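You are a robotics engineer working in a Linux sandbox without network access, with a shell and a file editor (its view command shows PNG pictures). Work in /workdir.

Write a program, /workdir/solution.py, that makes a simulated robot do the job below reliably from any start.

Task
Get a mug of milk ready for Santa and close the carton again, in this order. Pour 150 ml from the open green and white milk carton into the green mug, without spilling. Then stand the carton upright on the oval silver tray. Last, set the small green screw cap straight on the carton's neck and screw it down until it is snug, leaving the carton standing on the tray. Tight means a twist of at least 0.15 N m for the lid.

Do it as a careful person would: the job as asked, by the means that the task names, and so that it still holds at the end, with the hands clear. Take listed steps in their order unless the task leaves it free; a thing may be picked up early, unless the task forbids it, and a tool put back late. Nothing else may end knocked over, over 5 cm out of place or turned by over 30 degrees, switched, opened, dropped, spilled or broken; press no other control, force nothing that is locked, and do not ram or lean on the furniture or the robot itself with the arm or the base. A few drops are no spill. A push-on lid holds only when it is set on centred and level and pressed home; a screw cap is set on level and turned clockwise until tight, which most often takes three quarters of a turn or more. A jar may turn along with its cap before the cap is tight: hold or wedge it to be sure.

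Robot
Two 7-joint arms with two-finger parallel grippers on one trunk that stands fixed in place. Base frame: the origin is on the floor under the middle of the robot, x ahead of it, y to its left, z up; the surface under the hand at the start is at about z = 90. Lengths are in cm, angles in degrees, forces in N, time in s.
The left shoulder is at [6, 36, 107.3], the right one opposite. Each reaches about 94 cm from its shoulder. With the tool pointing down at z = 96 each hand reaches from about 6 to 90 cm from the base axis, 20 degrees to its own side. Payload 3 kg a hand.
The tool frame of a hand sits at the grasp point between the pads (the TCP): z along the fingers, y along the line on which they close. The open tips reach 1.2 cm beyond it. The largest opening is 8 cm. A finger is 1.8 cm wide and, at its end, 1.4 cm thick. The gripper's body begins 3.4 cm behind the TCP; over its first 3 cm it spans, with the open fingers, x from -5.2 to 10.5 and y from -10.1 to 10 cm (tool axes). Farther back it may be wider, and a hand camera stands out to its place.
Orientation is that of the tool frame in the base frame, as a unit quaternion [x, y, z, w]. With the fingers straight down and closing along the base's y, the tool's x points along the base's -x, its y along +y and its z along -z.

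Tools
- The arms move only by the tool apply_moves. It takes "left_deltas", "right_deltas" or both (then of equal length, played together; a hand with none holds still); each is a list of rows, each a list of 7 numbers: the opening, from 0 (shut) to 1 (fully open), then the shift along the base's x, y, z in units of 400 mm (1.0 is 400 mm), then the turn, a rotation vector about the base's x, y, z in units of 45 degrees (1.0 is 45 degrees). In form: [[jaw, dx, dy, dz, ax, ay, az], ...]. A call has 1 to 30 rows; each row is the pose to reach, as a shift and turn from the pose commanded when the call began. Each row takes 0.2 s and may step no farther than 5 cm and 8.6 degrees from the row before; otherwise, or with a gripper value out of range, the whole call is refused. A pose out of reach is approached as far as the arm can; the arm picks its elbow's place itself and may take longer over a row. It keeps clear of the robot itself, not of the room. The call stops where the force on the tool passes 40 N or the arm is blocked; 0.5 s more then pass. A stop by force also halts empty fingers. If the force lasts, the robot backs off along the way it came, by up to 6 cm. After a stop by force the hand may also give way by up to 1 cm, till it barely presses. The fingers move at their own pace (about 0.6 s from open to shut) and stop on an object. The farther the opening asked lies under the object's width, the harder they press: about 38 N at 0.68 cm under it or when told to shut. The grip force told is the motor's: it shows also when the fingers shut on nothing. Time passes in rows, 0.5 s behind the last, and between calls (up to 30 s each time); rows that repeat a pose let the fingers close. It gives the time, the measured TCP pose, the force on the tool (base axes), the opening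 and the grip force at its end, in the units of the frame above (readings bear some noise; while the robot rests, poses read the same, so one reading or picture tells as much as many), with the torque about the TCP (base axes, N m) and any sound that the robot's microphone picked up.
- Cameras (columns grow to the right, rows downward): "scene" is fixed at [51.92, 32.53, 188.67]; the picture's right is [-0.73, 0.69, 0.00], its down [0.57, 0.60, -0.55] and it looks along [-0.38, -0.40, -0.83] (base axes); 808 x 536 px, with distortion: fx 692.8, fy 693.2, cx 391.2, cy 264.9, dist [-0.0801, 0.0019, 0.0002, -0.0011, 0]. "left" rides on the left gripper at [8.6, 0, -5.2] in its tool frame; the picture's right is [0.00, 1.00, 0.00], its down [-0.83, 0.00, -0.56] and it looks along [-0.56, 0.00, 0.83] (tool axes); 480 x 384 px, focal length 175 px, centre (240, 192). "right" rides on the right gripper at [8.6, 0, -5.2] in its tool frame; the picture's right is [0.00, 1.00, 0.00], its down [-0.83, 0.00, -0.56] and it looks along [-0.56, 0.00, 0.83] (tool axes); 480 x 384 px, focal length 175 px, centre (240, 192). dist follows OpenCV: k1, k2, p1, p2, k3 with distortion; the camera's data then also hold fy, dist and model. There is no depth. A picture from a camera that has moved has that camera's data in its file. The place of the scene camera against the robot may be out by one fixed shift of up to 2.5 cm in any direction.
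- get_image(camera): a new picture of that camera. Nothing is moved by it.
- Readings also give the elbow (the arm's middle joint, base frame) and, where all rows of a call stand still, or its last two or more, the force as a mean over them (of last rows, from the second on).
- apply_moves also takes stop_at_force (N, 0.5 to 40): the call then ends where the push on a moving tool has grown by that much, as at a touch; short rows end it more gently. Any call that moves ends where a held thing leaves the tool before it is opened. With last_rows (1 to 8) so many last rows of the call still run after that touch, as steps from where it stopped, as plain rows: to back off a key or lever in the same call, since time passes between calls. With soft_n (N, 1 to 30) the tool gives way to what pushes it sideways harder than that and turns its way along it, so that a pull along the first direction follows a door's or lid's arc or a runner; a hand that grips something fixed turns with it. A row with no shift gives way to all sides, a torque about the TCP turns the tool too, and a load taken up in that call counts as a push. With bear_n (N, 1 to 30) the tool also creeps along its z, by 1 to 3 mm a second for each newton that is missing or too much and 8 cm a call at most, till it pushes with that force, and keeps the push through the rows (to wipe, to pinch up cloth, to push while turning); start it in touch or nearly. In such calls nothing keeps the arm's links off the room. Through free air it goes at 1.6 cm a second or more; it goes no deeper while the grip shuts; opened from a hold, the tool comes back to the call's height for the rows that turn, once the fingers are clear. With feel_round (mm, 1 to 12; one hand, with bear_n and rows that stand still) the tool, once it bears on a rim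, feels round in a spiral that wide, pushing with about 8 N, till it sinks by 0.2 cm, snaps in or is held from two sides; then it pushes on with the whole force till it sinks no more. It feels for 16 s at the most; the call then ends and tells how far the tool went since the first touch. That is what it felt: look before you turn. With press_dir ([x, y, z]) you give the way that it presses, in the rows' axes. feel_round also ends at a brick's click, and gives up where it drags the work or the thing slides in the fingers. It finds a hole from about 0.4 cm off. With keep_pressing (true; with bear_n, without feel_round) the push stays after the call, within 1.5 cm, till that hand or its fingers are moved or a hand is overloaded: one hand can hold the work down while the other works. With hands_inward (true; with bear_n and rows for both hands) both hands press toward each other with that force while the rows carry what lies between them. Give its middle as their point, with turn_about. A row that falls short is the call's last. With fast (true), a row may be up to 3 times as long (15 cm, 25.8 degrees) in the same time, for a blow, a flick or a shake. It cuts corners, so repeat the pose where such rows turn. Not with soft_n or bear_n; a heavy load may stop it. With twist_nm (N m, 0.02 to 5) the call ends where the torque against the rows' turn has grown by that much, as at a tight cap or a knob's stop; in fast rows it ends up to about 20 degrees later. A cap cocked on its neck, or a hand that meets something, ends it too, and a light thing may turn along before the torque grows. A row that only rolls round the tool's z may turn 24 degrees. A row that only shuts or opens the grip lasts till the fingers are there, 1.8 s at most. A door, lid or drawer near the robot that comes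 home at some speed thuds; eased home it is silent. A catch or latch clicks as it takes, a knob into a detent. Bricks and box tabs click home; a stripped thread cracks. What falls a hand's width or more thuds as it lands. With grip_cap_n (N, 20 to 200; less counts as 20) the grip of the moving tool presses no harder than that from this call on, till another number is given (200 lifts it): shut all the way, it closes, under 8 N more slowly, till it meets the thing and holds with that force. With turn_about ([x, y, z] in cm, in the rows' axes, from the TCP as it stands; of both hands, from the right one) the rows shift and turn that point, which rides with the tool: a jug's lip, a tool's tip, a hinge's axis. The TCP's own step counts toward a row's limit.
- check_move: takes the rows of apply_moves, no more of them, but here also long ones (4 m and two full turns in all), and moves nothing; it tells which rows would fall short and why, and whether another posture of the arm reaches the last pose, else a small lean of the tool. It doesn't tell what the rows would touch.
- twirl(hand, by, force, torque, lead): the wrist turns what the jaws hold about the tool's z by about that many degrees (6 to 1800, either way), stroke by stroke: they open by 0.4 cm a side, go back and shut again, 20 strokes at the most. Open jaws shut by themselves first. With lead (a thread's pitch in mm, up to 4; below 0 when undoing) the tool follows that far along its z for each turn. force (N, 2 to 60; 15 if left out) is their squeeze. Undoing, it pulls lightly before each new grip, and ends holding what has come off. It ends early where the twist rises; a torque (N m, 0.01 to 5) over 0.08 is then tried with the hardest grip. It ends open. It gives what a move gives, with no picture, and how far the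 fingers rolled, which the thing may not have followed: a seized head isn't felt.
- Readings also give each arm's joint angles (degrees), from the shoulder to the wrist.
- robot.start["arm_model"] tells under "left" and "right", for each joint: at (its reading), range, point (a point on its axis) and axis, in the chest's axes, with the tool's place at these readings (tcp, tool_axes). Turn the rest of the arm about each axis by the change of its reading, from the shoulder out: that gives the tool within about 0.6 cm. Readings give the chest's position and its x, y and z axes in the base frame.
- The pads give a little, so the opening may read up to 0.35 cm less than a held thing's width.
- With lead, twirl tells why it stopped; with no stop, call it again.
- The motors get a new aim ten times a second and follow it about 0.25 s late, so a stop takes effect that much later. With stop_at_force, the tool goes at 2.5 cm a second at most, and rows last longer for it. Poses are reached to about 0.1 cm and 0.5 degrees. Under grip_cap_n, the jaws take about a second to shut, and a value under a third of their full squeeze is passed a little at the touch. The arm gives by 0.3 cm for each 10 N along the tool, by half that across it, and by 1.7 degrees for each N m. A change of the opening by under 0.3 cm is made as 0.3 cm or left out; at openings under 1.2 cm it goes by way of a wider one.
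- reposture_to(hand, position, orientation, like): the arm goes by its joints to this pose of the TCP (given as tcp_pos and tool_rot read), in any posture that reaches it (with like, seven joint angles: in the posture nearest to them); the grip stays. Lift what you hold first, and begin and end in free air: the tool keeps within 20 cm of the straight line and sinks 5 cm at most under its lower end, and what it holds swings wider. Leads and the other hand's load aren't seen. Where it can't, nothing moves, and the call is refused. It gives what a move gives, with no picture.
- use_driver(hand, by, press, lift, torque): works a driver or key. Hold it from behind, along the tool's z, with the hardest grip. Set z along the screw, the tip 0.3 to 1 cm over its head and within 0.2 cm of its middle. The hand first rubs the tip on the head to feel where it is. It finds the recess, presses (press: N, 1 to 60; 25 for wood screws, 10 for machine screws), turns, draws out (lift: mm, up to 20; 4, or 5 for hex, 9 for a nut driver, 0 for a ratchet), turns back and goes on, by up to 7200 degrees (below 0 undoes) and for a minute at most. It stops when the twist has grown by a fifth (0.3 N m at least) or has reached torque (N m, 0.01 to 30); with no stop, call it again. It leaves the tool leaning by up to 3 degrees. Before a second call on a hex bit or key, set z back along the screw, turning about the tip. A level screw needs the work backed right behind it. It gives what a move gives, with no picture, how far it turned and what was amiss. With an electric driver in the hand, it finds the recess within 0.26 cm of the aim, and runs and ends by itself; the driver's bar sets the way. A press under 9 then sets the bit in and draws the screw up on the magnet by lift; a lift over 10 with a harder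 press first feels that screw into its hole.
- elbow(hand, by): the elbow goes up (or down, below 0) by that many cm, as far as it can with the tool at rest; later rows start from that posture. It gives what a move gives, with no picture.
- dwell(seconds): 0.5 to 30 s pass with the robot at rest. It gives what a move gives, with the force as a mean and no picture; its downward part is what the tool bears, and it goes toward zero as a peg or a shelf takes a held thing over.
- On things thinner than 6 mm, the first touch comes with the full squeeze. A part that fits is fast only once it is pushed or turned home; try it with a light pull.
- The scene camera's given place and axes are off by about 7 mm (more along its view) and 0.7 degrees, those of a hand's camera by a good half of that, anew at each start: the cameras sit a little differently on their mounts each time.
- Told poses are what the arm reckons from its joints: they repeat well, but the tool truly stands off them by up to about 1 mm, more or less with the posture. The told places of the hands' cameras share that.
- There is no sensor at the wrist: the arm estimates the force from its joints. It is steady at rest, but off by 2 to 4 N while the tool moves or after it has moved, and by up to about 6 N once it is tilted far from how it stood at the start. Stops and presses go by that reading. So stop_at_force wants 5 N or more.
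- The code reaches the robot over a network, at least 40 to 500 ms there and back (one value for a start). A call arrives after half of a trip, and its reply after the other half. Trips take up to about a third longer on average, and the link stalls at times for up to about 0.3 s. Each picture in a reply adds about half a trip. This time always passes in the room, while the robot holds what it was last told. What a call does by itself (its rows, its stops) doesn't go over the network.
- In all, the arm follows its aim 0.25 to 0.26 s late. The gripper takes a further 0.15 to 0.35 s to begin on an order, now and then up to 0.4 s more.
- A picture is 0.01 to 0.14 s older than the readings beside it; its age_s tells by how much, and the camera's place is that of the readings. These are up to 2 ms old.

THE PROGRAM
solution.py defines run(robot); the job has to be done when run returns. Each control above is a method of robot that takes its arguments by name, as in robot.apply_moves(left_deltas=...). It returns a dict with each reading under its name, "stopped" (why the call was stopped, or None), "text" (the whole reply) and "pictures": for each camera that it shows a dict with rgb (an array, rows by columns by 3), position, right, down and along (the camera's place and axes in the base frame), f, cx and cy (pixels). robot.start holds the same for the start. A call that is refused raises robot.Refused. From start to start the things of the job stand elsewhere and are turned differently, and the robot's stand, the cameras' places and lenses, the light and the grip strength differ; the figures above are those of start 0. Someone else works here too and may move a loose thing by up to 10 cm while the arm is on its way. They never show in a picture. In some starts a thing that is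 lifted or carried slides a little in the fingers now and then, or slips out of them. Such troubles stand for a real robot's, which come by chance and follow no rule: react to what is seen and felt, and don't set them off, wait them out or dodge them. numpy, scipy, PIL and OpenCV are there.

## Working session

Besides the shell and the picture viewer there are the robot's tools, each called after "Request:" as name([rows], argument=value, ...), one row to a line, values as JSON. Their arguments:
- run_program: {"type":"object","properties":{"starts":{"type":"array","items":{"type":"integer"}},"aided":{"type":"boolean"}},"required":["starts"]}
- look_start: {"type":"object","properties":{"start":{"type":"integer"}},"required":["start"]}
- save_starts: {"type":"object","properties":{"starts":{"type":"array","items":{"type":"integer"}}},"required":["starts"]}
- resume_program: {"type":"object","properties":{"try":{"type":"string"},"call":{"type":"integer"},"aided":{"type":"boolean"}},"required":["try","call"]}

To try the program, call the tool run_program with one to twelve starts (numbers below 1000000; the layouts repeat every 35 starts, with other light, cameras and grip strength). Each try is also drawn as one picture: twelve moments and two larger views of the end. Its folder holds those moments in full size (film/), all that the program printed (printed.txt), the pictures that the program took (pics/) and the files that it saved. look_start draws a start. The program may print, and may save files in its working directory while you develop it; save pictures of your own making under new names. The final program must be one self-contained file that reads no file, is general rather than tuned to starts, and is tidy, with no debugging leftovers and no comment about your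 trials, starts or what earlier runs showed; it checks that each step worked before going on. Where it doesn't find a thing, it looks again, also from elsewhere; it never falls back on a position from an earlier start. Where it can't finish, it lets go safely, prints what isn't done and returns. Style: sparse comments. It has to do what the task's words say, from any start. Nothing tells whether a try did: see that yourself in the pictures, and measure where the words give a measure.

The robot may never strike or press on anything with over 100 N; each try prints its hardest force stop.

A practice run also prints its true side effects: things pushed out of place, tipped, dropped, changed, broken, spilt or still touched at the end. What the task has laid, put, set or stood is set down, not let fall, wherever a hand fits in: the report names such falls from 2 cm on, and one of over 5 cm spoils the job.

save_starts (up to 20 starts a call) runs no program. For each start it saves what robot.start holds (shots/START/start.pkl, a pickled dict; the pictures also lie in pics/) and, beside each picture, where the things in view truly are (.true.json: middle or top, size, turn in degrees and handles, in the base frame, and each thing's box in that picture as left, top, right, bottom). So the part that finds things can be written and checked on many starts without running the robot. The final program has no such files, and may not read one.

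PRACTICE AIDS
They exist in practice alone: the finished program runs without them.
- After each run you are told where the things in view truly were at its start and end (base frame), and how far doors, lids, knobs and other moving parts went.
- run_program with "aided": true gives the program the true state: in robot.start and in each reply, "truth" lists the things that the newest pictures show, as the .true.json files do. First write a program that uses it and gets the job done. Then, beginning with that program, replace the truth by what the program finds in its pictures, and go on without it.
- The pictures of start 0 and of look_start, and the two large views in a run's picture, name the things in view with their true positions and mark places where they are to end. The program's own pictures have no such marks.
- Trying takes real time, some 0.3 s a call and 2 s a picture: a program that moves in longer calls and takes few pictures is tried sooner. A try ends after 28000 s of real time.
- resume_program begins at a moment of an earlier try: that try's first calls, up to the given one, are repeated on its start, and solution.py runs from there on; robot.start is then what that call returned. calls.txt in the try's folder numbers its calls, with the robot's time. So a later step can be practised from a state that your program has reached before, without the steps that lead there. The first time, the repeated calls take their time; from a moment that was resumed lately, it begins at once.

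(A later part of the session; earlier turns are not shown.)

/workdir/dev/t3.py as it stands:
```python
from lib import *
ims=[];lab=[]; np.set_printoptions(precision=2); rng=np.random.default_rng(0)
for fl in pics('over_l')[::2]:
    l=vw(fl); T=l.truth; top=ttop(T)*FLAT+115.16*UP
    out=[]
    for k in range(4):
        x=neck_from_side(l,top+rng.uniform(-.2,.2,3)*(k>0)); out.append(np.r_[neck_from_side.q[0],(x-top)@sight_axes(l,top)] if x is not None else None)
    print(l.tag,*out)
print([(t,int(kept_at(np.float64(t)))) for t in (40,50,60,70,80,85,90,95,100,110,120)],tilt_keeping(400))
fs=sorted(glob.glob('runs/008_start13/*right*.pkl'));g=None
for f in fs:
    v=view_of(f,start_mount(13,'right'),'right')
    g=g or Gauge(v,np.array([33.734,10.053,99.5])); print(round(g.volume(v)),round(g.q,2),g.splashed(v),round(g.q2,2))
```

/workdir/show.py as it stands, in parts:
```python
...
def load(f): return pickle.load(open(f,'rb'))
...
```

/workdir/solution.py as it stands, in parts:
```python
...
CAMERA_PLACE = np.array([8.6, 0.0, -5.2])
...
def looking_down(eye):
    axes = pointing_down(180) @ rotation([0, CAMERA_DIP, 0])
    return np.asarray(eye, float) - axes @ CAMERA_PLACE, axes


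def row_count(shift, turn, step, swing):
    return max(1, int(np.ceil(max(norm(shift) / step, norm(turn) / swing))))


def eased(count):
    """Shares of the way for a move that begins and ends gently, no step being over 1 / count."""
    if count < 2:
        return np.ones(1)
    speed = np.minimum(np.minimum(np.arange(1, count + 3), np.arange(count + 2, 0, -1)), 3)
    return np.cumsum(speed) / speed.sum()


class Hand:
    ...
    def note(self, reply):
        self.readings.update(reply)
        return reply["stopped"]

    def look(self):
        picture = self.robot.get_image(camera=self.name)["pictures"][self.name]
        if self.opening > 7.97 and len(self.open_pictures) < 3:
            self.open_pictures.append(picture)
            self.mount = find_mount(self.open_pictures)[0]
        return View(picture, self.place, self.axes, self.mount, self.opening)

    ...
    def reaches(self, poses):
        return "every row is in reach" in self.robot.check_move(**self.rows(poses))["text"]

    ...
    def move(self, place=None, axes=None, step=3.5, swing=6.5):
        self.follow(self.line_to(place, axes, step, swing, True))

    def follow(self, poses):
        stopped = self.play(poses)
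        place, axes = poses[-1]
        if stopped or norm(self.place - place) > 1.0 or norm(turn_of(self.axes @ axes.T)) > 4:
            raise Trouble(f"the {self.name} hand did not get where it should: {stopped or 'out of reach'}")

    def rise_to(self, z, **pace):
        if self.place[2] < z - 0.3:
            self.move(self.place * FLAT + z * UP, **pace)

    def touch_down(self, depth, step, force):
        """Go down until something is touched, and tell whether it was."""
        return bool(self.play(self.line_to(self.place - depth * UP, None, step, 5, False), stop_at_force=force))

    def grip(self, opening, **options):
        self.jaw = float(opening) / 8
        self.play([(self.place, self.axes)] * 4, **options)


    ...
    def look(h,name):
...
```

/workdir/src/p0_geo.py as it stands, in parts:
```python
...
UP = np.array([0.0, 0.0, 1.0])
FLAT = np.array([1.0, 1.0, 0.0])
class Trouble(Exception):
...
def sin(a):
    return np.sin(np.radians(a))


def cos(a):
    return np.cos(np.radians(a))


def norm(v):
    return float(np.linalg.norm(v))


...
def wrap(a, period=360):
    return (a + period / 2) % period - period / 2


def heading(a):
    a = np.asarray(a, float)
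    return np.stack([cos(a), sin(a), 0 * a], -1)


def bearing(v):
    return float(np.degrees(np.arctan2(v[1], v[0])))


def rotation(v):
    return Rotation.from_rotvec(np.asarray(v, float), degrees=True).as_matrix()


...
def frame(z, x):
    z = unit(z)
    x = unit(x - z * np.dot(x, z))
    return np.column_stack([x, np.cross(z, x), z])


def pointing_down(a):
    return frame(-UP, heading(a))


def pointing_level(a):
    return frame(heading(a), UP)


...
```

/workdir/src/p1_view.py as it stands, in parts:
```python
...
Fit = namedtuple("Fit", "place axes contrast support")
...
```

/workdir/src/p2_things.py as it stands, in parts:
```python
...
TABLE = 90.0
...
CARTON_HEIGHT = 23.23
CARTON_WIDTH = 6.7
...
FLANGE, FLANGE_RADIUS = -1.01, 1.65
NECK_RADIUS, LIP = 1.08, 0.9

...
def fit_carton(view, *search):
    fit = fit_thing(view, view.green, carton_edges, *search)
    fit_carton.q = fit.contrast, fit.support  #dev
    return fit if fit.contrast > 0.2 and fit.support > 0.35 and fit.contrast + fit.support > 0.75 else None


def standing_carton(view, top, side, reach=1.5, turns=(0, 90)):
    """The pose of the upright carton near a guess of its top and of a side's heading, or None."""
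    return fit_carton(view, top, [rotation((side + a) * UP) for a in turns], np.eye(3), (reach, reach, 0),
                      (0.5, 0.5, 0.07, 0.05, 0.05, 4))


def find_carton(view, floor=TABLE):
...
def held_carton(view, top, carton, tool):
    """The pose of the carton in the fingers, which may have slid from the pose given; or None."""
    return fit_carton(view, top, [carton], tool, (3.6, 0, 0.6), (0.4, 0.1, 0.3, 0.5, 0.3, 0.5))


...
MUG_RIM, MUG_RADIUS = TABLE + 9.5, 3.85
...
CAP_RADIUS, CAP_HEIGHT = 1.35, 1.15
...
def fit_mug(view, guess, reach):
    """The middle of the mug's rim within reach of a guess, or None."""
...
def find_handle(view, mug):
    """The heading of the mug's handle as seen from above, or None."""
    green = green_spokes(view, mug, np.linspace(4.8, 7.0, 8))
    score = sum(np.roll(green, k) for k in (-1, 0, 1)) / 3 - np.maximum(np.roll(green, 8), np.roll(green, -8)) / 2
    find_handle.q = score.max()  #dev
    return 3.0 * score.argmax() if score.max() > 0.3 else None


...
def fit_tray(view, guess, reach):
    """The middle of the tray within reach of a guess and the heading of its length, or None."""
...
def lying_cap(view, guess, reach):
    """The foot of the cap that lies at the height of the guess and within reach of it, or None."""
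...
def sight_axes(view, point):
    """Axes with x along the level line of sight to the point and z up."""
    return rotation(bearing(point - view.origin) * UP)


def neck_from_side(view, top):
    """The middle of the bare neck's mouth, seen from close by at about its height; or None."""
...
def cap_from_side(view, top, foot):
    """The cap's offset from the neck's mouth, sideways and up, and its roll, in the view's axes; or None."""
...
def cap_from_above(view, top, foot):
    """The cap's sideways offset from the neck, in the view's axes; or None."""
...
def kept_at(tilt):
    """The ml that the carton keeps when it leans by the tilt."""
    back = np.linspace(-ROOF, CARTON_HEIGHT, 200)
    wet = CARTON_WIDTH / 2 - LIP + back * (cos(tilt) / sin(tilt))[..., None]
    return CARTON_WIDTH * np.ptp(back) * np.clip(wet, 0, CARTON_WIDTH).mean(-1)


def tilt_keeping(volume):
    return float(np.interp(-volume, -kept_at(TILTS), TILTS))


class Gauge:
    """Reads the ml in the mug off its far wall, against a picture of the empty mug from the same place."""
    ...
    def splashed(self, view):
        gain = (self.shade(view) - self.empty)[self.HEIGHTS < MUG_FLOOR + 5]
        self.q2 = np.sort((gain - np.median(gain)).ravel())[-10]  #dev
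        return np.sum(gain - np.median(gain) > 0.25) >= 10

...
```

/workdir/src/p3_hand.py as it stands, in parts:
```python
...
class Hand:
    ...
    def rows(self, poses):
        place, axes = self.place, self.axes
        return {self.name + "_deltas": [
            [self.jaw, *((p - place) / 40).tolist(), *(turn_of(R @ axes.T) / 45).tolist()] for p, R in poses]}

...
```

```bash
cd /workdir && sed -i 's/NECK_RADIUS, LIP = 1.08, 0.9/NECK_RADIUS, LIP = 1.05, 0.9/' src/p2_things.py && python3 dev/t3.py | head -12 | cut -c1-40
cat > src/p4_job.py <<'E'


# ---------------------------------------------------------------- the job

WANTED = 150.0
LEFT_SHOULDER = np.array([6.0, 36.0, 0.0])
TRAY_FLOOR = TABLE + 1.93
CARRY_HEIGHT = TABLE + 13
POUR_DEPTH, HOLD_DEPTH, GRIP_INSET = 7.8, 8.4, 0.6
HOLD_SIDE = -100.0
FIRST_TILT, LAST_TILT = 45.0, 118.0
SEATED, SCREWED_DOWN = -0.3, -0.58

TABLE_LOOKOUTS = [(31, 2, 145), (31, 14, 143), (31, -8, 143), (38, 4, 140)]
TRAY_LOOKOUTS = [(31, -26, 146), (38, -44, 146), (33, -35, 146)]
CAP_LOOKOUTS = [(31, -20, 138), (31, -8, 138), (33, -34, 140), (36, -20, 132)]
LEFT_REST = np.array([42.0, 3.0, 120.0]), pointing_level(-110)
RIGHT_REST = np.array([38.0, -28.0, 135.0]), pointing_down(240)


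class Lost(Trouble):
    """A thing is no longer where it was."""


def side_near(carton, wanted):
    return wanted + wrap(bearing(carton.axes[:, 0]) - wanted, 90)


def pour_pose(mug, side, tilt, mouth, floor=TABLE + 7.5):
    """The hand's pose for a tilt, given the carton's mouth in the tool frame and a floor to stay over."""
    ahead, onward = heading(side), heading(side - 90)
    axes = frame(ahead, UP * cos(tilt) + onward * sin(tilt))
    height = max(floor + CARTON_HEIGHT * cos(tilt) + 2.55 * sin(tilt), MUG_RIM + 4.5)
    lip = mug * FLAT - (0.9 + 0.15 * max(0, 60 - tilt)) * onward - 0.6 * ahead + height * UP
    return lip - LIP * (onward * cos(tilt) - UP * sin(tilt)) - axes @ mouth, axes


def watch_poses(mug, side):
    """A pose on the way to the watch over the mug, and the watch itself."""
    gaze, across = heading(side + 150), heading(side + 60)
    axes = frame(gaze * sin(25) - UP * cos(25) + 0.25 * across, across)
    place = mug - 8.5 * gaze + 11 * UP - axes @ CAMERA_PLACE
    return (place - 8 * gaze + 15 * UP, axes), (place, axes)


class Job:
    def __init__(self, robot):
        self.robot, self.readings = robot, dict(robot.start)
        self.left, self.right = (Hand(robot, self.readings, name) for name in ("left", "right"))
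        self.carton = self.mug = self.handle = self.tray = self.cap = None
        self.held = self.held_cap = self.pouring = None
        self.floor = TABLE

    # ---- finding things

    def find_tray(self):
        if self.tray is not None:
            found = fit_tray(self.right.look(), self.tray[0], 12)
            if found:
                return found
        for eye in TRAY_LOOKOUTS[::-1]:
            self.right.move(*looking_down(eye))
            view = self.right.look()
            found = fit_tray(view, view.origin, 20)
            if found:
                return found
        raise Trouble("the tray was not found")

    def survey(self):
        self.left.rise_to(135)
        for eye in TABLE_LOOKOUTS:
            self.left.move(*looking_down(eye))
            view = self.left.look()
            self.carton, mug = find_carton(view), fit_mug(view, view.origin, 30)
            if mug is not None:
                self.left.move(*looking_down(mug * FLAT + 131 * UP))
                self.see_mug(self.left.look(), mug)
            if self.carton and self.mug is not None:
                return
        raise Trouble("the mug was not found" if self.carton else "the carton was not found")

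    def see_mug(self, view, guess):
        """Update the mug's place and its handle, and tell whether it was seen."""
        mug = fit_mug(view, guess, 13)
        if mug is None:
            return False
        if self.mug is None or norm(mug - self.mug) > 1.5:
            handle = find_handle(view, mug)
            self.handle = self.handle if handle is None else handle
        self.mug = mug
        return True

    def see_carton(self, hand, reach=1.5):
        fit = standing_carton(hand.look(), self.carton.place, bearing(self.carton.axes[:, 0]), reach)
        self.carton = fit or self.carton
        return fit is not None

    def expect_carton(self):
        if not self.see_carton(self.left):
            raise Lost("the carton is not where it was")

    def see_held_carton(self):
        """Update where the carton sits in the left hand. Returns how far it has slid."""
        place, axes = self.left.place, self.left.axes
        if self.left.opening < CARTON_WIDTH - 1:
            self.held = None
            raise Lost("the carton slipped out of the hand")
        mouth, attitude = self.held
        fit = held_carton(self.left.look(), place + axes @ mouth, axes @ attitude, axes)
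        if fit:
            self.held = (fit.place - place) @ axes, attitude
        return norm(self.held[0] - mouth)

    # ---- handling the carton

    def grip_carton(self):
        self.left.grip(0)
        if abs(self.left.opening - CARTON_WIDTH) > 0.6:
            self.left.grip(8)
            raise Lost("the fingers missed the carton")
        place, axes = self.left.place, self.left.axes
        self.held = (self.carton.place - place) @ axes, axes.T @ self.carton.axes

    def lower_carton(self):
        """Lower the upright carton until it stands. Returns the height that it stands at."""
        def foot():
            return (self.left.place + self.left.axes @ self.held[0])[2] - CARTON_HEIGHT

        if foot() > self.floor + 2.0:
            self.left.move(self.left.place - (foot() - self.floor - 1.6) * UP, step=1.5)
        for _ in range(3):
            if self.left.touch_down(max(foot() - self.floor, 0) + 0.8, 0.25, 8):
                return foot()
        raise Trouble("the carton found nothing to stand on")

    def release_carton(self):
        place, axes = self.left.place, self.left.axes
        mouth, attitude = self.held
        top = (place + axes @ mouth) * FLAT + (self.floor + CARTON_HEIGHT) * UP
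        self.carton = Fit(top, rotation(bearing((axes @ attitude)[:, 0]) * UP), 0, 0)
        self.held = None
        self.left.grip(8)

    def draw_back(self):
        """Draw the open left hand away from the carton."""
        way = self.left.axes[:, 2]
        self.left.move(self.left.place - max(7.5 - (self.carton.place - self.left.place) @ way, 0) * way, step=1.5)

    def close_in(self, side, depth, stages):
        """Bring the level hand round the carton, by stages of (back, up) from its top, and grip it."""
        for back, up in stages + [(6.5, -depth)]:
            side = side_near(self.carton, side)
            self.left.move(self.carton.place - back * heading(side) + up * UP, pointing_level(side))
            if up > -depth:
                self.expect_carton()
        self.left.move(self.carton.place - GRIP_INSET * heading(side) - depth * UP, step=1.5)
        self.grip_carton()

    def can_take_from(self, side):
        top, way = self.carton.place, heading(side)
        stages = [(top - back * way + up * UP, pointing_level(side)) for back, up in ((12, 12), (12, 4), (9, -8), (0, -8))]
        return side < bearing(top - LEFT_SHOULDER) - 22 and self.left.reaches(stages)

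    def turn_carton(self, wanted):
        """Turn the carton on its spot so that a side faces the arm."""
        for up in (14, 4):
            self.left.move(self.carton.place + up * UP, pointing_down(side_near(self.carton, wanted) - 90))
            self.expect_carton()
        self.left.move(self.carton.place - 2.9 * UP, pointing_down(side_near(self.carton, wanted) - 90), step=1.5)
        self.grip_carton()
        self.left.move(self.left.place + 0.6 * UP)
        self.left.move(axes=pointing_down(wanted - 90), swing=4)
        self.lower_carton()
        self.release_carton()
        self.left.move(self.left.place + 14 * UP)
        self.expect_carton()

    def take_carton(self):
        side = side_near(self.carton, -95)
        if not self.can_take_from(side):
            side = np.clip(bearing(self.carton.place - LEFT_SHOULDER) - 55, -130, -100)
            self.turn_carton(side)
        self.left.move(self.carton.place - 10 * heading(side) + 14 * UP, pointing_level(side))
        self.close_in(side, POUR_DEPTH, [(10, 7), (7, -2)])
        for _ in range(4):
            self.left.move(self.left.place + 3 * UP, step=1)
            self.see_held_carton()
            if self.held[0][0] > POUR_DEPTH - 0.8:
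                return
            self.lower_carton()
            self.release_carton()
            self.left.move(self.left.place * FLAT + (self.carton.place[2] - POUR_DEPTH) * UP, step=1)
            self.grip_carton()
        raise Trouble("the carton keeps sliding in the fingers")

    def fetch_carton(self):
        self.right.rise_to(137)
        self.tray = self.find_tray()
        for _ in range(4):
            self.survey()
            try:
                return self.take_carton()
            except Lost:
                self.held = None
                self.left.grip(8)
                self.draw_back()
        raise Trouble("the carton could not be picked up")

    # ---- pouring

    def choose_pour_side(self):
        """A heading for the left hand that both arms reach and that keeps it off the mug's handle."""
        easiest = np.clip(-90 - self.mug[1], -115, -88)
        for shift in sorted(range(-36, 37, 3), key=abs):
            side = easiest + shift
            if self.handle is not None and abs(wrap(self.handle - side - 132)) < 27:
                continue
            tilts = [pour_pose(self.mug, side, tilt, self.held[0]) for tilt in (0, 40, 70, 90, 105)]
            if self.left.reaches(tilts) and self.right.reaches([RIGHT_REST, *watch_poses(self.mug, side)]):
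                return side
        raise Trouble("the mug is out of reach")

    def tilt_to(self, tilt, swing=3.5, **floor):
        side, start = self.pouring
        count = row_count(0, tilt - start, 1, swing)
        tilts = start + (tilt - start) * (eased(count) if count > 2 else np.arange(1, count + 1) / count)
        self.pouring = side, tilt
        self.left.follow([pour_pose(self.mug, side, t, self.held[0], **floor) for t in tilts])

    def take_up_watch(self):
        """Hold the carton beside the mug and bring the right camera over it."""
        self.left.rise_to(CARRY_HEIGHT + CARTON_HEIGHT - self.held[0][0], step=2)
        for _ in range(4):
            side, mug = self.choose_pour_side(), self.mug
            self.left.move(*pour_pose(mug, side, 0, self.held[0], CARRY_HEIGHT), step=2.5, swing=4)
            self.see_held_carton()
            self.pouring = side, 0.0
            self.tilt_to(FIRST_TILT, floor=CARRY_HEIGHT)
            self.right.move(*RIGHT_REST)
            near, watch = watch_poses(mug, side)
            self.right.move(*near)
            if self.see_mug(self.right.look(), mug) and norm(self.mug - mug) < 1.5:
                self.right.move(*watch)
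                if self.see_mug(self.right.look(), mug) and norm(self.mug - mug) < 1.5:
                    return
            moved, self.mug = self.mug, mug
            self.leave_watch()
            self.mug = moved
        raise Trouble("the mug was lost from sight")

    def leave_watch(self):
        self.tilt_to(FIRST_TILT)
        self.right.move(*watch_poses(self.mug, self.pouring[0])[0])
        self.right.move(*RIGHT_REST)
        self.right.move(*looking_down(TRAY_LOOKOUTS[-1]))
        self.tilt_to(FIRST_TILT, floor=CARRY_HEIGHT)
        self.tilt_to(0, floor=CARRY_HEIGHT)
        self.pouring = None

    def let_out(self, volume):
        """Tilt on by as much as lets that many more ml over the lip."""
        tilt = self.pouring[1]
        if tilt >= LAST_TILT:
            raise Trouble("the carton is empty")
        self.tilt_to(np.clip(tilt_keeping(kept_at(tilt) - volume), tilt - 3, tilt + 3))

    def await_milk(self):
        """Tilt in small steps until milk falls into the mug. Returns the mug's gauge."""
        self.tilt_to(FIRST_TILT)
        gauge = Gauge(self.right.look(), self.mug)
        while True:
            before = self.pouring[1]
            self.let_out(18)
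            view = self.right.look()
            if gauge.splashed(view) or gauge.volume(view) > 0:
                return gauge
            gauge = Gauge(view, self.mug)
            if self.pouring[1] // 6 != before // 6:
                self.see_held_carton()

    def run_milk(self, gauge):
        """Keep the milk running, ever more slowly, until it is about to reach the mark."""
        times, volumes = [], []
        while True:
            times.append(self.readings["time"])
            volumes.append(max([gauge.volume(self.right.look())] + volumes[-1:]))
            period = times[-1] - times[-2] if len(times) > 1 else 1.0
            recent = max(3, int(4 / period) + 1)
            rate = np.polyfit(times[-recent:], volumes[-recent:], 1)[0] if len(times) > 2 else 3.0
            log('flow', times[-1], self.pouring[1], volumes[-1], rate, gauge.q)  #dev
            if volumes[-1] + rate * (0.3 + 1.1 * period) >= WANTED:
                return
            wanted_rate = np.clip((WANTED - volumes[-1]) / 6, 2, 5)
            self.let_out((2 * wanted_rate - rate) * period)

    def pour(self):
        self.take_up_watch()
        gauge = self.await_milk()
        for _ in range(4):
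            self.run_milk(gauge)
            self.tilt_to(min(tilt_keeping(kept_at(self.pouring[1]) + 110), self.pouring[1] - 3), swing=5)
            self.left.note(self.robot.dwell(seconds=2.5))
            volume = gauge.volume(self.right.look())
            log('rest', self.pouring[1], volume, gauge.q)  #dev
            if volume > WANTED - 7:
                break
            self.let_out(50)
        self.leave_watch()
        print(f"Poured about {volume:.0f} ml.")

    # ---- the tray

    def tray_spot(self):
        middle, length = self.tray
        return (middle + 4 * heading(90 + wrap(length - 90, 180))) * FLAT

    def stand_on_tray(self):
        axes = pointing_level(HOLD_SIDE)
        for _ in range(4):
            self.tray = self.find_tray()
            for back in (14, 0):
                self.see_held_carton()
                mouth = self.tray_spot() - back * heading(HOLD_SIDE) + (CARRY_HEIGHT + CARTON_HEIGHT) * UP
                self.left.move(mouth - axes @ self.held[0], axes, step=2.5, swing=4)
                if back:
                    self.tray = fit_tray(self.right.look(), self.tray[0], 12) or self.tray
            self.see_held_carton()
            self.floor = TRAY_FLOOR
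            foot = self.lower_carton()
            log('stood', foot)  #dev
            if abs(foot - TRAY_FLOOR) < 0.6:
                self.release_carton()
                self.draw_back()
                self.left.move(*LEFT_REST)
                return
            self.floor = TABLE
            self.left.rise_to(CARRY_HEIGHT + CARTON_HEIGHT - self.held[0][0], step=2)
            self.left.move(self.left.place - 25 * heading(HOLD_SIDE), step=2.5)
        raise Trouble("the carton did not come to stand on the tray")

    # ---- the cap

    def find_cap(self):
        for eye in CAP_LOOKOUTS:
            self.right.move(*looking_down(eye))
            view = self.right.look()
            self.cap = lying_cap(view, view.origin * FLAT + TABLE * UP, 25)
            if self.cap is not None:
                return
        raise Trouble("the cap was not found")

    def pick_cap(self):
        axes = rotation([-14, 0, 0]) @ pointing_down(270)
        grasp = 1.2 * UP - 0.35 * axes[:, 2] + 0.12 * axes[:, 0] * FLAT
        for up, reach in ((32, 12), (12, 12), (3.4, 2)):
            self.right.move(self.cap + grasp + up * UP, axes)
            cap = lying_cap(self.right.look(), self.cap, reach)
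            if cap is None:
                raise Lost("the cap is not where it was")
            self.cap = cap
        self.right.move(self.cap + grasp + 2 * UP, step=1)
        self.right.move(self.cap + grasp, step=1)
        self.right.grip(0, grip_cap_n=20)
        self.held_cap = (self.cap - self.right.place) @ self.right.axes
        self.check_cap_held()
        self.right.move(self.right.place + 4 * UP, step=1)

    def check_cap_held(self):
        if abs(self.right.opening - 2 * CAP_RADIUS) > 0.45:
            raise Lost("the cap is not in the fingers")

    def move_cap(self, foot, axes=None, **pace):
        axes = self.right.axes if axes is None else axes
        self.right.move(foot - axes @ self.held_cap, axes, **pace)
        self.check_cap_held()

    def cap_foot(self):
        return self.right.place + self.right.axes @ self.held_cap

    def bring_cap(self):
        self.move_cap(self.cap * FLAT + (self.carton.place[2] + 11) * UP)
        self.move_cap(self.cap_foot(), rotation((HOLD_SIDE + 270 - bearing(self.right.axes[:, 0])) * UP) @ self.right.axes)
        self.move_cap(self.carton.place + 11 * UP)

    def steady_carton(self):
        for _ in range(3):
            if not self.see_carton(self.right):
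                self.carton = find_carton(self.right.look(), self.floor) or self.carton
                self.move_cap(self.carton.place + 11 * UP)
            try:
                return self.close_in(HOLD_SIDE, HOLD_DEPTH, [(16, 0), (9, -2)])
            except Lost:
                self.draw_back()
        raise Trouble("the carton could not be held on the tray")

    def line_up_cap(self, top):
        """Centre the cap just over the neck, as both cameras see it."""
        for _ in range(6):
            side_view, high_view = self.left.look(), self.right.look()
            seen = cap_from_side(side_view, top, self.cap_foot())
            if seen is None:
                raise Trouble("the cap was not seen over the neck")
            sideways, gap, roll = seen
            foot = self.cap_foot() * FLAT + (top[2] + gap) * UP
            across = cap_from_above(high_view, top, foot)
            ways = np.array([sight_axes(view, top)[:2, 1] for view in (side_view, high_view)])
            offset = np.r_[np.linalg.solve(ways, [sideways, across or 0]), gap - 0.3]
            log('line', sideways, across, gap, roll, cap_from_side.q)  #dev
            self.held_cap = (top + offset + 0.3 * UP - self.right.place) @ self.right.axes
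            if norm(offset[:2]) < 0.06 and abs(offset[2]) < 0.2 and abs(roll) < 2.5:
                return
            level = rotation(-roll * (abs(roll) > 1.5) * sight_axes(side_view, top)[:, 0])
            self.move_cap(top + 0.3 * UP, level @ self.right.axes, step=0.5)

    def cap_height(self, top, guess):
        seen = cap_from_side(self.left.look(), top, top + guess * UP)
        log('height', seen, cap_from_side.q)  #dev
        return seen[1] if seen and abs(seen[0]) < 0.3 and abs(seen[2]) < 5 else np.inf

    def seat_cap(self):
        self.move_cap(self.carton.place + 2.5 * UP, step=2)
        top = neck_from_side(self.left.look(), self.carton.place)
        log('neck', neck_from_side.q)  #dev
        if top is not None:
            self.carton = self.carton._replace(place=top)
        top = self.carton.place
        for _ in range(4):
            self.move_cap(top + 0.85 * UP, step=0.7)
            self.line_up_cap(top)
            self.right.touch_down(1.2, 0.1, 6)
            self.check_cap_held()
            if self.cap_height(top, -0.3) < SEATED:
                return
        raise Trouble("the cap would not go onto the neck")

    def tighten_cap(self):
        top = self.carton.place
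        axis, axes = self.cap_foot() * FLAT, pointing_down(bearing(self.right.axes[:, 0]))
        self.right.grip(4.0)
        self.held_cap = None
        self.right.move(axis + (top[2] + 0.95) * UP, axes, step=0.5, swing=4)
        self.right.grip(4.0, grip_cap_n=200)
        for _ in range(6):
            reply = self.robot.twirl(hand="right", by=240, force=15, torque=0.22, lead=3)
            stopped = self.right.note(reply)
            log('twirl', stopped, reply['fingers rolled'], self.right.place - top, reply['right_contact_force'], reply['right_torque'])  #dev
            if stopped and "torque asked for" in stopped:
                break
        else:
            raise Trouble("the cap did not get tight")
        self.right.grip(5.0)
        self.right.move(self.right.place + 12 * UP, step=1.5)
        if self.cap_height(top, -0.6) > SCREWED_DOWN:
            raise Trouble("the cap is not down on the neck")

    def close_carton(self):
        self.find_cap()
        self.pick_cap()
        self.bring_cap()
        self.steady_carton()
        self.seat_cap()
        self.tighten_cap()
        self.release_carton()
        self.draw_back()
        self.left.move(*LEFT_REST)


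def run(robot):
    job = Job(robot)
    job.fetch_carton()
    job.pour()
    job.stand_on_tray()
    job.close_carton()
E
cat > src/z_dev.py <<'E'


import pickle, sys, traceback
np.set_printoptions(precision=2, suppress=True, linewidth=220)
_log = []; _job = []; _n = [0]; _views = []
def _fmt(a):
    if isinstance(a, (float, np.floating)): return f'{a:.2f}'
    if isinstance(a, (tuple, list)): return '(' + ' '.join(map(_fmt, a)) + ')'
    return str(a)
def log(*a):
    open('log.txt', 'a').write(f"{_job[0].readings['time']:.1f} " + ' '.join(map(_fmt, a)) + '\n')
_init = Job.__init__
def _init2(self, robot): _job.append(self); _init(self, robot)
Job.__init__ = _init2
_look = Hand.look
def _look2(self):
    v = _look(self); _n[0] += 1
    names = [f.name for f in traceback.extract_stack()[:-1]]
    tag = '.'.join(names[-2:])
    P = dict(v.picture); P['png'] = cv2.imencode('.png', P.pop('rgb'), [cv2.IMWRITE_PNG_COMPRESSION, 1])[1]
    P['state'] = {k: x for k, x in self.readings.items() if k not in ('pictures', 'truth', 'text', 'arm_model')}
    P['hand'] = self.name; P['mount'] = self.mount; j = _job[0]
    P['job'] = {k: (tuple(x) if isinstance(x, tuple) else x) for k, x in vars(j).items() if k not in ('robot', 'readings', 'left', 'right')}
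    pickle.dump(P, open(f'im_{_n[0]:03d}_{tag}.pkl', 'wb'))
    return v
Hand.look = _look2
def _traced(name):
    f = getattr(Job, name)
    def g(self, *a, **k):
        try:
            r = f(self, *a, **k)
        except Trouble as e:
            if not hasattr(e, 'told'): e.told = 1; log('TROUBLE', name, repr(e), [x.lineno for x in traceback.extract_tb(e.__traceback__) if x.name != 'g'], self.left.place, self.right.place, self.left.opening, self.right.opening)
            raise
        if name == 'see_held_carton' and r > .3: log('SLID', r, self.held[0])
        if name == 'see_carton' and not r: log('UNSEEN', _n[0], fit_carton.q)
        if name in ('choose_pour_side',): log(name, r, self.mug, self.handle)
        if name in ('turn_carton', 'take_carton', 'await_milk', 'pick_cap', 'steady_carton', 'seat_cap', 'tighten_cap', 'stand_on_tray'): log('done', name, _n[0], self.pouring or '')
        return r
    setattr(Job, name, g)
for _k, _f in list(vars(Job).items()):
    if callable(_f) and not _k.startswith('_'): _traced(_k)
_run = run
def run(robot):
    try: _run(robot)
    except Trouble as e: print('TROUBLE', e)
E
cat > build.sh <<'E'
#!/bin/bash
# build.sh dev [extra files] | final
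cd /workdir
if [ "$1" = final ]; then cat src/p[0-9]_*.py | grep -v '#dev$' > solution.py; else shift; cat src/p[0-9]_*.py src/z_dev.py "$@" > solution.py; fi
python3 -m py_compile solution.py
E
chmod +x build.sh; ./build.sh dev; python3 - <<'E'
import numpy as np
exec(open('/workdir/src/p0_geo.py').read())
axes = rotation([-14, 0, 0]) @ pointing_down(270); print(1.2 * UP - 0.35 * axes[:, 2] + 0.12 * axes[:, 0] * FLAT)
E
```

```text
014s0/032 [ 0.83  0.07 -0.01  0.03] [ 0.
014s1/032 [ 0.71  0.   -0.05  0.09] [ 0.
015s3/035 [ 0.94 -0.02  0.16  0.05] [ 0.
015s4/031 [0.71 0.02 0.06 0.11] [0.71 0.
014s7/032 [0.79 0.06 0.01 0.13] [0.69 0.
015s8/031 [0.77 0.   0.02 0.09] [ 0.79 -
015s9/031 [ 0.83  0.04 -0.05  0.  ] [ 0.
015s11/031 [ 0.79 -0.06 -0.02  0.1 ] [ 0
015s12/031 [ 0.75 -0.03  0.06  0.09] [ 0
015s14/035 [0.69 0.05 0.04 0.13] [0.79 0
015s15/031 [ 0.77  0.08 -0.11  0.17] [ 0
015s16/035 [ 0.88  0.06 -0.    0.02] [0.
[-2.20436424e-17 -3.17628237e-02  1.53960350e+00]
```

```bash
cd /workdir && sed -i 's/grasp = 1.2 \* UP - 0.35 \* axes\[:, 2\] + 0.12 \* axes\[:, 0\] \* FLAT/grasp = 1.6 * UP - 0.25 * axes[:, 0] * FLAT/' src/p4_job.py && ./build.sh dev
```

```text
(no output)
```

Request:
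run_program(starts=[13,0])

```text
start 13: the program crashed; ended at 53 s after 31 calls; force stops 0; side effects: milk tipped; milk is still touched; picture: runs/016_start13/film.png
truly, at the start (base frame, cm): milk carton middle [28.0, -7.3, 101.6], turned -128.0 degrees; mug middle [32.5, 11.2, 94.7], turned 136.0 degrees; silver tray middle [27.4, -38.8, 91.7], turned -80.0 degrees; fir garland middle [58.2, -45.2, 103.3], turned -90.0 degrees; berry sprig middle [40.9, -13.5, 92.7], turned -80.0 degrees; table lamp middle [29.9, -59.8, 107.5], turned -90.0 degrees
truly, at the end (base frame, cm): milk carton middle [45.8, 8.7, 113.7], turned -100.0 degrees; mug middle [28.7, 5.2, 94.7], turned 133.0 degrees; silver tray middle [27.4, -38.8, 91.7], turned -80.0 degrees; berry sprig middle [40.9, -13.5, 92.7], turned -80.0 degrees; lid middle [26.0, -18.0, 90.5], turned -90.0 degrees; left sideboard drawer middle [42.2, 1.4, 76.1], slid to 0.0 (shut 0.0, open 34.0)
truly, parts that move: left sideboard drawer slides from 0 (shut) to 340 (open) mm: 0 at the start, 0 to 0 on the way, 0 at the end
Traceback (most recent call last):
  File "solution.py", line 1177, in run
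    try: _run(robot)
         ~~~~^^^^^^^
  File "solution.py", line 1130, in run
    job.pour()
    ~~~~~~~~^^
  File "solution.py", line 1163, in g
    r = f(self, *a, **k)
  File "solution.py", line 956, in pour
    self.take_up_watch()
    ~~~~~~~~~~~~~~~~~~^^
  File "solution.py", line 1163, in g
    r = f(self, *a, **k)
  File "solution.py", line 906, in take_up_watch
    self.leave_watch()
    ~~~~~~~~~~~~~~~~^^
  File "solution.py", line 1163, in g
    r = f(self, *a, **k)
  File "solution.py", line 911, in leave_watch
    self.tilt_to(FIRST_TILT)
    ~~~~~~~~~~~~^^^^^^^^^^^^
  File "solution.py", line 1163, in g
    r = f(self, *a, **k)
  File "solution.py", line 887, in tilt_to
    self.left.follow([pour_pose(self.mug, side, t, self.held[0], **floor) for t in tilts])
    ~~~~~~~~~~~~~~~~^^^^^^^^^^^^^^^^^^^^^^^^^^^^^^^^^^^^^^^^^^^^^^^^^^^^^^^^^^^^^^^^^^^^^^
  File "solution.py", line 644, in follow
    stopped = self.play(poses)
  File "solution.py", line 627, in play
    stopped = self.note(self.robot.apply_moves(**self.rows(poses[first:first + 30]), **options))
                        ~~~~~~~~~~~~~~~~~~~~~~^^^^^^^^^^^^^^^^^^^^^^^^^^^^^^^^^^^^^^^^^^^^^^^^^
Refused: row 1 steps farther than a row can; nothing moved

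start 0: the program ran to its end; ended at 33 s after 47 calls; force stops 0; side effects: milk is still touched; picture: runs/016_start0/film.png
truly, at the start (base frame, cm): milk carton middle [29.7, -10.9, 101.6], turned 177.0 degrees; mug middle [25.9, 17.8, 94.7], turned 55.0 degrees; silver tray middle [27.4, -38.8, 91.7], turned -80.0 degrees; fir garland middle [58.2, -45.2, 103.3], turned -90.0 degrees; table lamp middle [29.9, -59.8, 107.5], turned -90.0 degrees
truly, at the end (base frame, cm): milk carton middle [29.7, -11.0, 114.7], turned 178.0 degrees; mug middle [25.9, 17.8, 94.7], turned 55.0 degrees; silver tray middle [27.4, -38.8, 91.7], turned -80.0 degrees; berry sprig middle [40.9, -13.5, 92.7], turned -80.0 degrees; lid middle [26.0, -18.0, 90.5], turned -90.0 degrees; table lamp middle [29.9, -59.8, 107.5], turned -90.0 degrees
TROUBLE the mug is out of reach
```

```bash
cd /workdir; wc -l solution.py src/p*.py; for s in 13 0; do cat runs/016_start$s/log.txt; ls runs/016_start$s | grep im_ | tr '\n' ' '; done; cat runs/016_start13/calls.txt | tr '\n' ';'; tail -32 runs/016_start0/calls.txt | tr '\n' ';'
```

```text
 1178 solution.py
   85 src/p0_geo.py
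  242 src/p1_view.py
  237 src/p2_things.py
   95 src/p3_hand.py
  473 src/p4_job.py
 2310 total
30.3 done take_carton 6 
33.1 choose_pour_side -100.02 [33.85 10.02 99.5 ] 135.00
im_001_g.find_tray.pkl im_002_g.survey.pkl im_003_g.survey.pkl im_004_g.see_carton.pkl im_005_g.see_carton.pkl im_006_g.see_held_carton.pkl im_007_g.see_held_carton.pkl im_008_g.take_up_watch.pkl im_009_g.take_up_watch.pkl 27.7 done take_carton 6 
30.1 TROUBLE choose_pour_side Trouble('the mug is out of reach') (880) [ 29.79 -10.25 118.49] [ 37.21 -35.11 136.9 ] 6.68 8.01
im_001_g.find_tray.pkl im_002_g.survey.pkl im_003_g.survey.pkl im_004_g.see_carton.pkl im_005_g.see_carton.pkl im_006_g.see_held_carton.pkl 1 1.8 s apply_moves;2 4.2 s apply_moves;3 4.5 s get_image;4 7.7 s apply_moves;5 10.0 s apply_moves;6 10.3 s get_image;7 13.7 s apply_moves;8 14.0 s get_image;9 15.2 s check_move;10 18.8 s apply_moves;11 20.5 s apply_moves;12 20.8 s get_image;13 22.7 s apply_moves;14 23.0 s get_image;15 24.7 s apply_moves;16 26.6 s apply_moves;17 28.6 s apply_moves;18 30.3 s apply_moves;19 30.6 s get_image;20 33.1 s apply_moves;21 33.4 s check_move;22 33.7 s check_move;23 36.9 s apply_moves;24 37.1 s get_image;25 41.0 s apply_moves;26 44.4 s apply_moves;27 48.1 s apply_moves;28 48.4 s get_image;29 51.6 s apply_moves;30 52.0 s get_image;16 26.1 s apply_moves;17 27.7 s apply_moves;18 27.8 s get_image;19 30.1 s apply_moves;20 30.2 s check_move;21 30.3 s check_move;22 30.4 s check_move;23 30.5 s check_move;24 30.6 s check_move;25 30.7 s check_move;26 30.8 s check_move;27 30.9 s check_move;28 30.9 s check_move;29 31.0 s check_move;30 31.1 s check_move;31 31.2 s check_move;32 31.3 s check_move;33 31.4 s check_move;34 31.4 s check_move;35 31.5 s check_move;36 31.6 s check_move;37 31.7 s check_move;38 31.8 s check_move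;39 31.8 s check_move;40 31.9 s check_move;41 32.0 s check_move;42 32.1 s check_move;43 32.2 s check_move;44 32.3 s check_move;45 32.4 s check_move;46 32.5 s check_move;47 32.5 s check_move;
```

View /workdir/runs/016_start13/film.png

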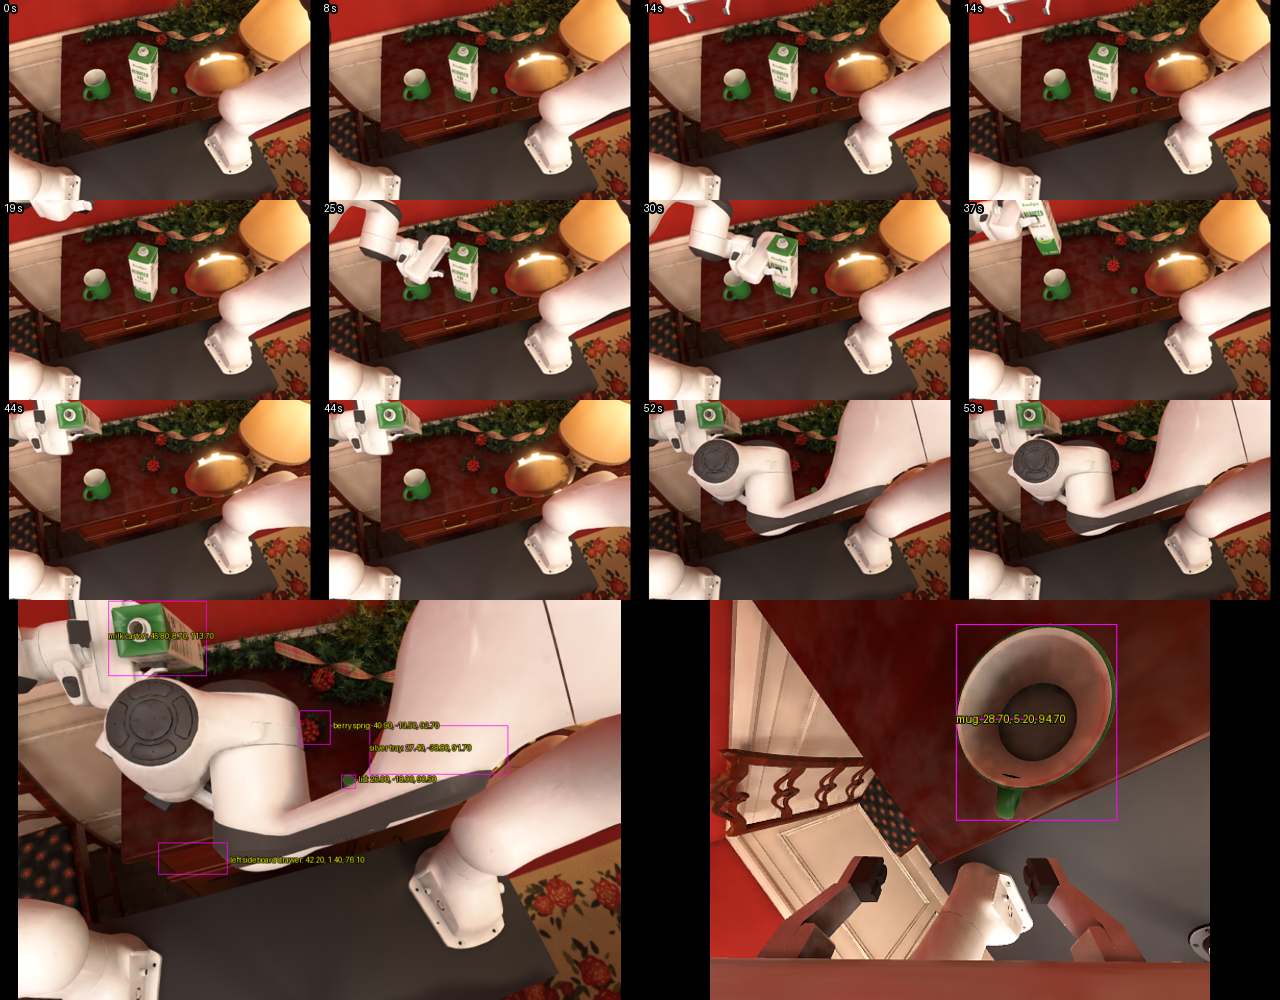

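```bash
cd /workdir && cat > src/x1.py <<'E'
def run(robot):
    j=Job(robot); j.left.jaw=0; mug=np.array([24.8,16.2,99.5]); mouth=np.array([7.8,0,.6])
    for side in (-124,-115,-106,-97,-88):
        t=robot.check_move(**j.left.rows([pour_pose(mug,side,t,mouth) for t in (0,40,70,90,100,110)]))['text']; print(side,t[:420].replace('\n',' | '))
        t=robot.check_move(**j.right.rows([RIGHT_REST,*watch_poses(mug,side)]))['text']; print('   R',t[:200].replace('\n',' | '))
E
./build.sh dev src/x1.py
```

```text
(no output)
```

Request:
resume_program(try="016_start0", call=19)

```text
start 0: the program crashed; ended at 30 s after 0 calls; force stops 0; side effects: milk is still touched; picture: runs/017_start0/film.png
truly, at the start (base frame, cm): milk carton middle [29.7, -10.9, 101.6], turned 177.0 degrees; mug middle [25.9, 17.8, 94.7], turned 55.0 degrees; silver tray middle [27.4, -38.8, 91.7], turned -80.0 degrees; fir garland middle [58.2, -45.2, 103.3], turned -90.0 degrees; table lamp middle [29.9, -59.8, 107.5], turned -90.0 degrees
truly, at the end (base frame, cm): milk carton middle [29.7, -11.0, 114.7], turned 178.0 degrees; mug middle [25.9, 17.8, 94.7], turned 55.0 degrees; silver tray middle [27.4, -38.8, 91.7], turned -80.0 degrees; berry sprig middle [40.9, -13.5, 92.7], turned -80.0 degrees; lid middle [26.0, -18.0, 90.5], turned -90.0 degrees; table lamp middle [29.9, -59.8, 107.5], turned -90.0 degrees
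truly, parts that move: left sideboard drawer slides from 0 (shut) to 340 (open) mm: 0 at the start, 0 to 0 on the way, 0 at the end
Traceback (most recent call last):
  File "solution.py", line 1180, in run
    j=Job(robot); j.left.jaw=0; mug=np.array([24.8,16.2,99.5]); mouth=np.array([7.8,0,.6])
  File "solution.py", line 1145, in _init2
    def _init2(self, robot): _job.append(self); _init(self, robot)
                                                ~~~~~^^^^^^^^^^^^^
  File "solution.py", line 708, in __init__
    self.left, self.right = (Hand(robot, self.readings, name) for name in ("left", "right"))
    ^^^^^^^^^^^^^^^^^^^^^
  File "solution.py", line 708, in <genexpr>
    self.left, self.right = (Hand(robot, self.readings, name) for name in ("left", "right"))
                             ~~~~^^^^^^^^^^^^^^^^^^^^^^^^^^^^
  File "solution.py", line 590, in __init__
    self.open_pictures = [robot.start["pictures"][name]]
                          ~~~~~~~~~~~~~~~~~~~~~~~^^^^^^
KeyError: 'left'
```

```bash
cd /workdir && cat >> src/z_dev.py <<'E'
def resumed(robot, run_dir, n):
    import glob
    fs = sorted(glob.glob(f'/workdir/runs/{run_dir}/im_*.pkl'))[:n]
    Ps = [pickle.load(open(f, 'rb')) for f in fs]
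    j = Job.__new__(Job); _job.append(j)
    j.robot, j.readings = robot, dict(Ps[-1]['state']); j.readings.update(robot.start)
    for name in ('left', 'right'):
        h = Hand.__new__(Hand); h.robot, h.readings, h.name = robot, j.readings, name
        h.open_pictures = [0] * 3; h.mount = [P['mount'] for P in Ps if P['hand'] == name][-1]
        h.jaw = 1.0 if h.opening > 7.9 else 0.0
        setattr(j, name, h)
    vars(j).update(Ps[-1]['job']); j.carton = Fit(*j.carton)
    return j
E
sed -i "s/j=Job(robot); j.left.jaw=0/j=resumed(robot,'016_start0',6)/" src/x1.py; ./build.sh dev src/x1.py
```

```text
(no output)
```

Request:
resume_program(try="016_start0", call=19)

```text
start 0: the program ran to its end; ended at 31 s after 10 calls; force stops 0; side effects: milk is still touched; picture: runs/018_start0/film.png
truly, at the start (base frame, cm): milk carton middle [29.7, -10.9, 101.6], turned 177.0 degrees; mug middle [25.9, 17.8, 94.7], turned 55.0 degrees; silver tray middle [27.4, -38.8, 91.7], turned -80.0 degrees; fir garland middle [58.2, -45.2, 103.3], turned -90.0 degrees; table lamp middle [29.9, -59.8, 107.5], turned -90.0 degrees
truly, at the end (base frame, cm): milk carton middle [29.7, -11.0, 114.7], turned 178.0 degrees; mug middle [25.9, 17.8, 94.7], turned 55.0 degrees; silver tray middle [27.4, -38.8, 91.7], turned -80.0 degrees; berry sprig middle [40.9, -13.5, 92.7], turned -80.0 degrees; lid middle [26.0, -18.0, 90.5], turned -90.0 degrees; table lamp middle [29.9, -59.8, 107.5], turned -90.0 degrees
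-124 every row is in reach
   R right hand would fall short: row 2, 3 (row 2: the arm would meet the other arm; short by 16.8 cm and 18.0 degrees; another posture of the arm reaches the last pose)
-115 every row is in reach
   R right hand would fall short: row 2, 3 (row 2: the arm would meet the other arm; short by 14.1 cm and 18.0 degrees; another posture of the arm reaches the last pose)
-106 every row is in reach
   R right hand would fall short: row 2, 3 (row 2: the arm would meet the other arm; short by 11.2 cm and 17.0 degrees; another posture of the arm reaches the last pose)
-97 every row is in reach
   R every row is in reach
-88 every row is in reach
   R every row is in reach
```

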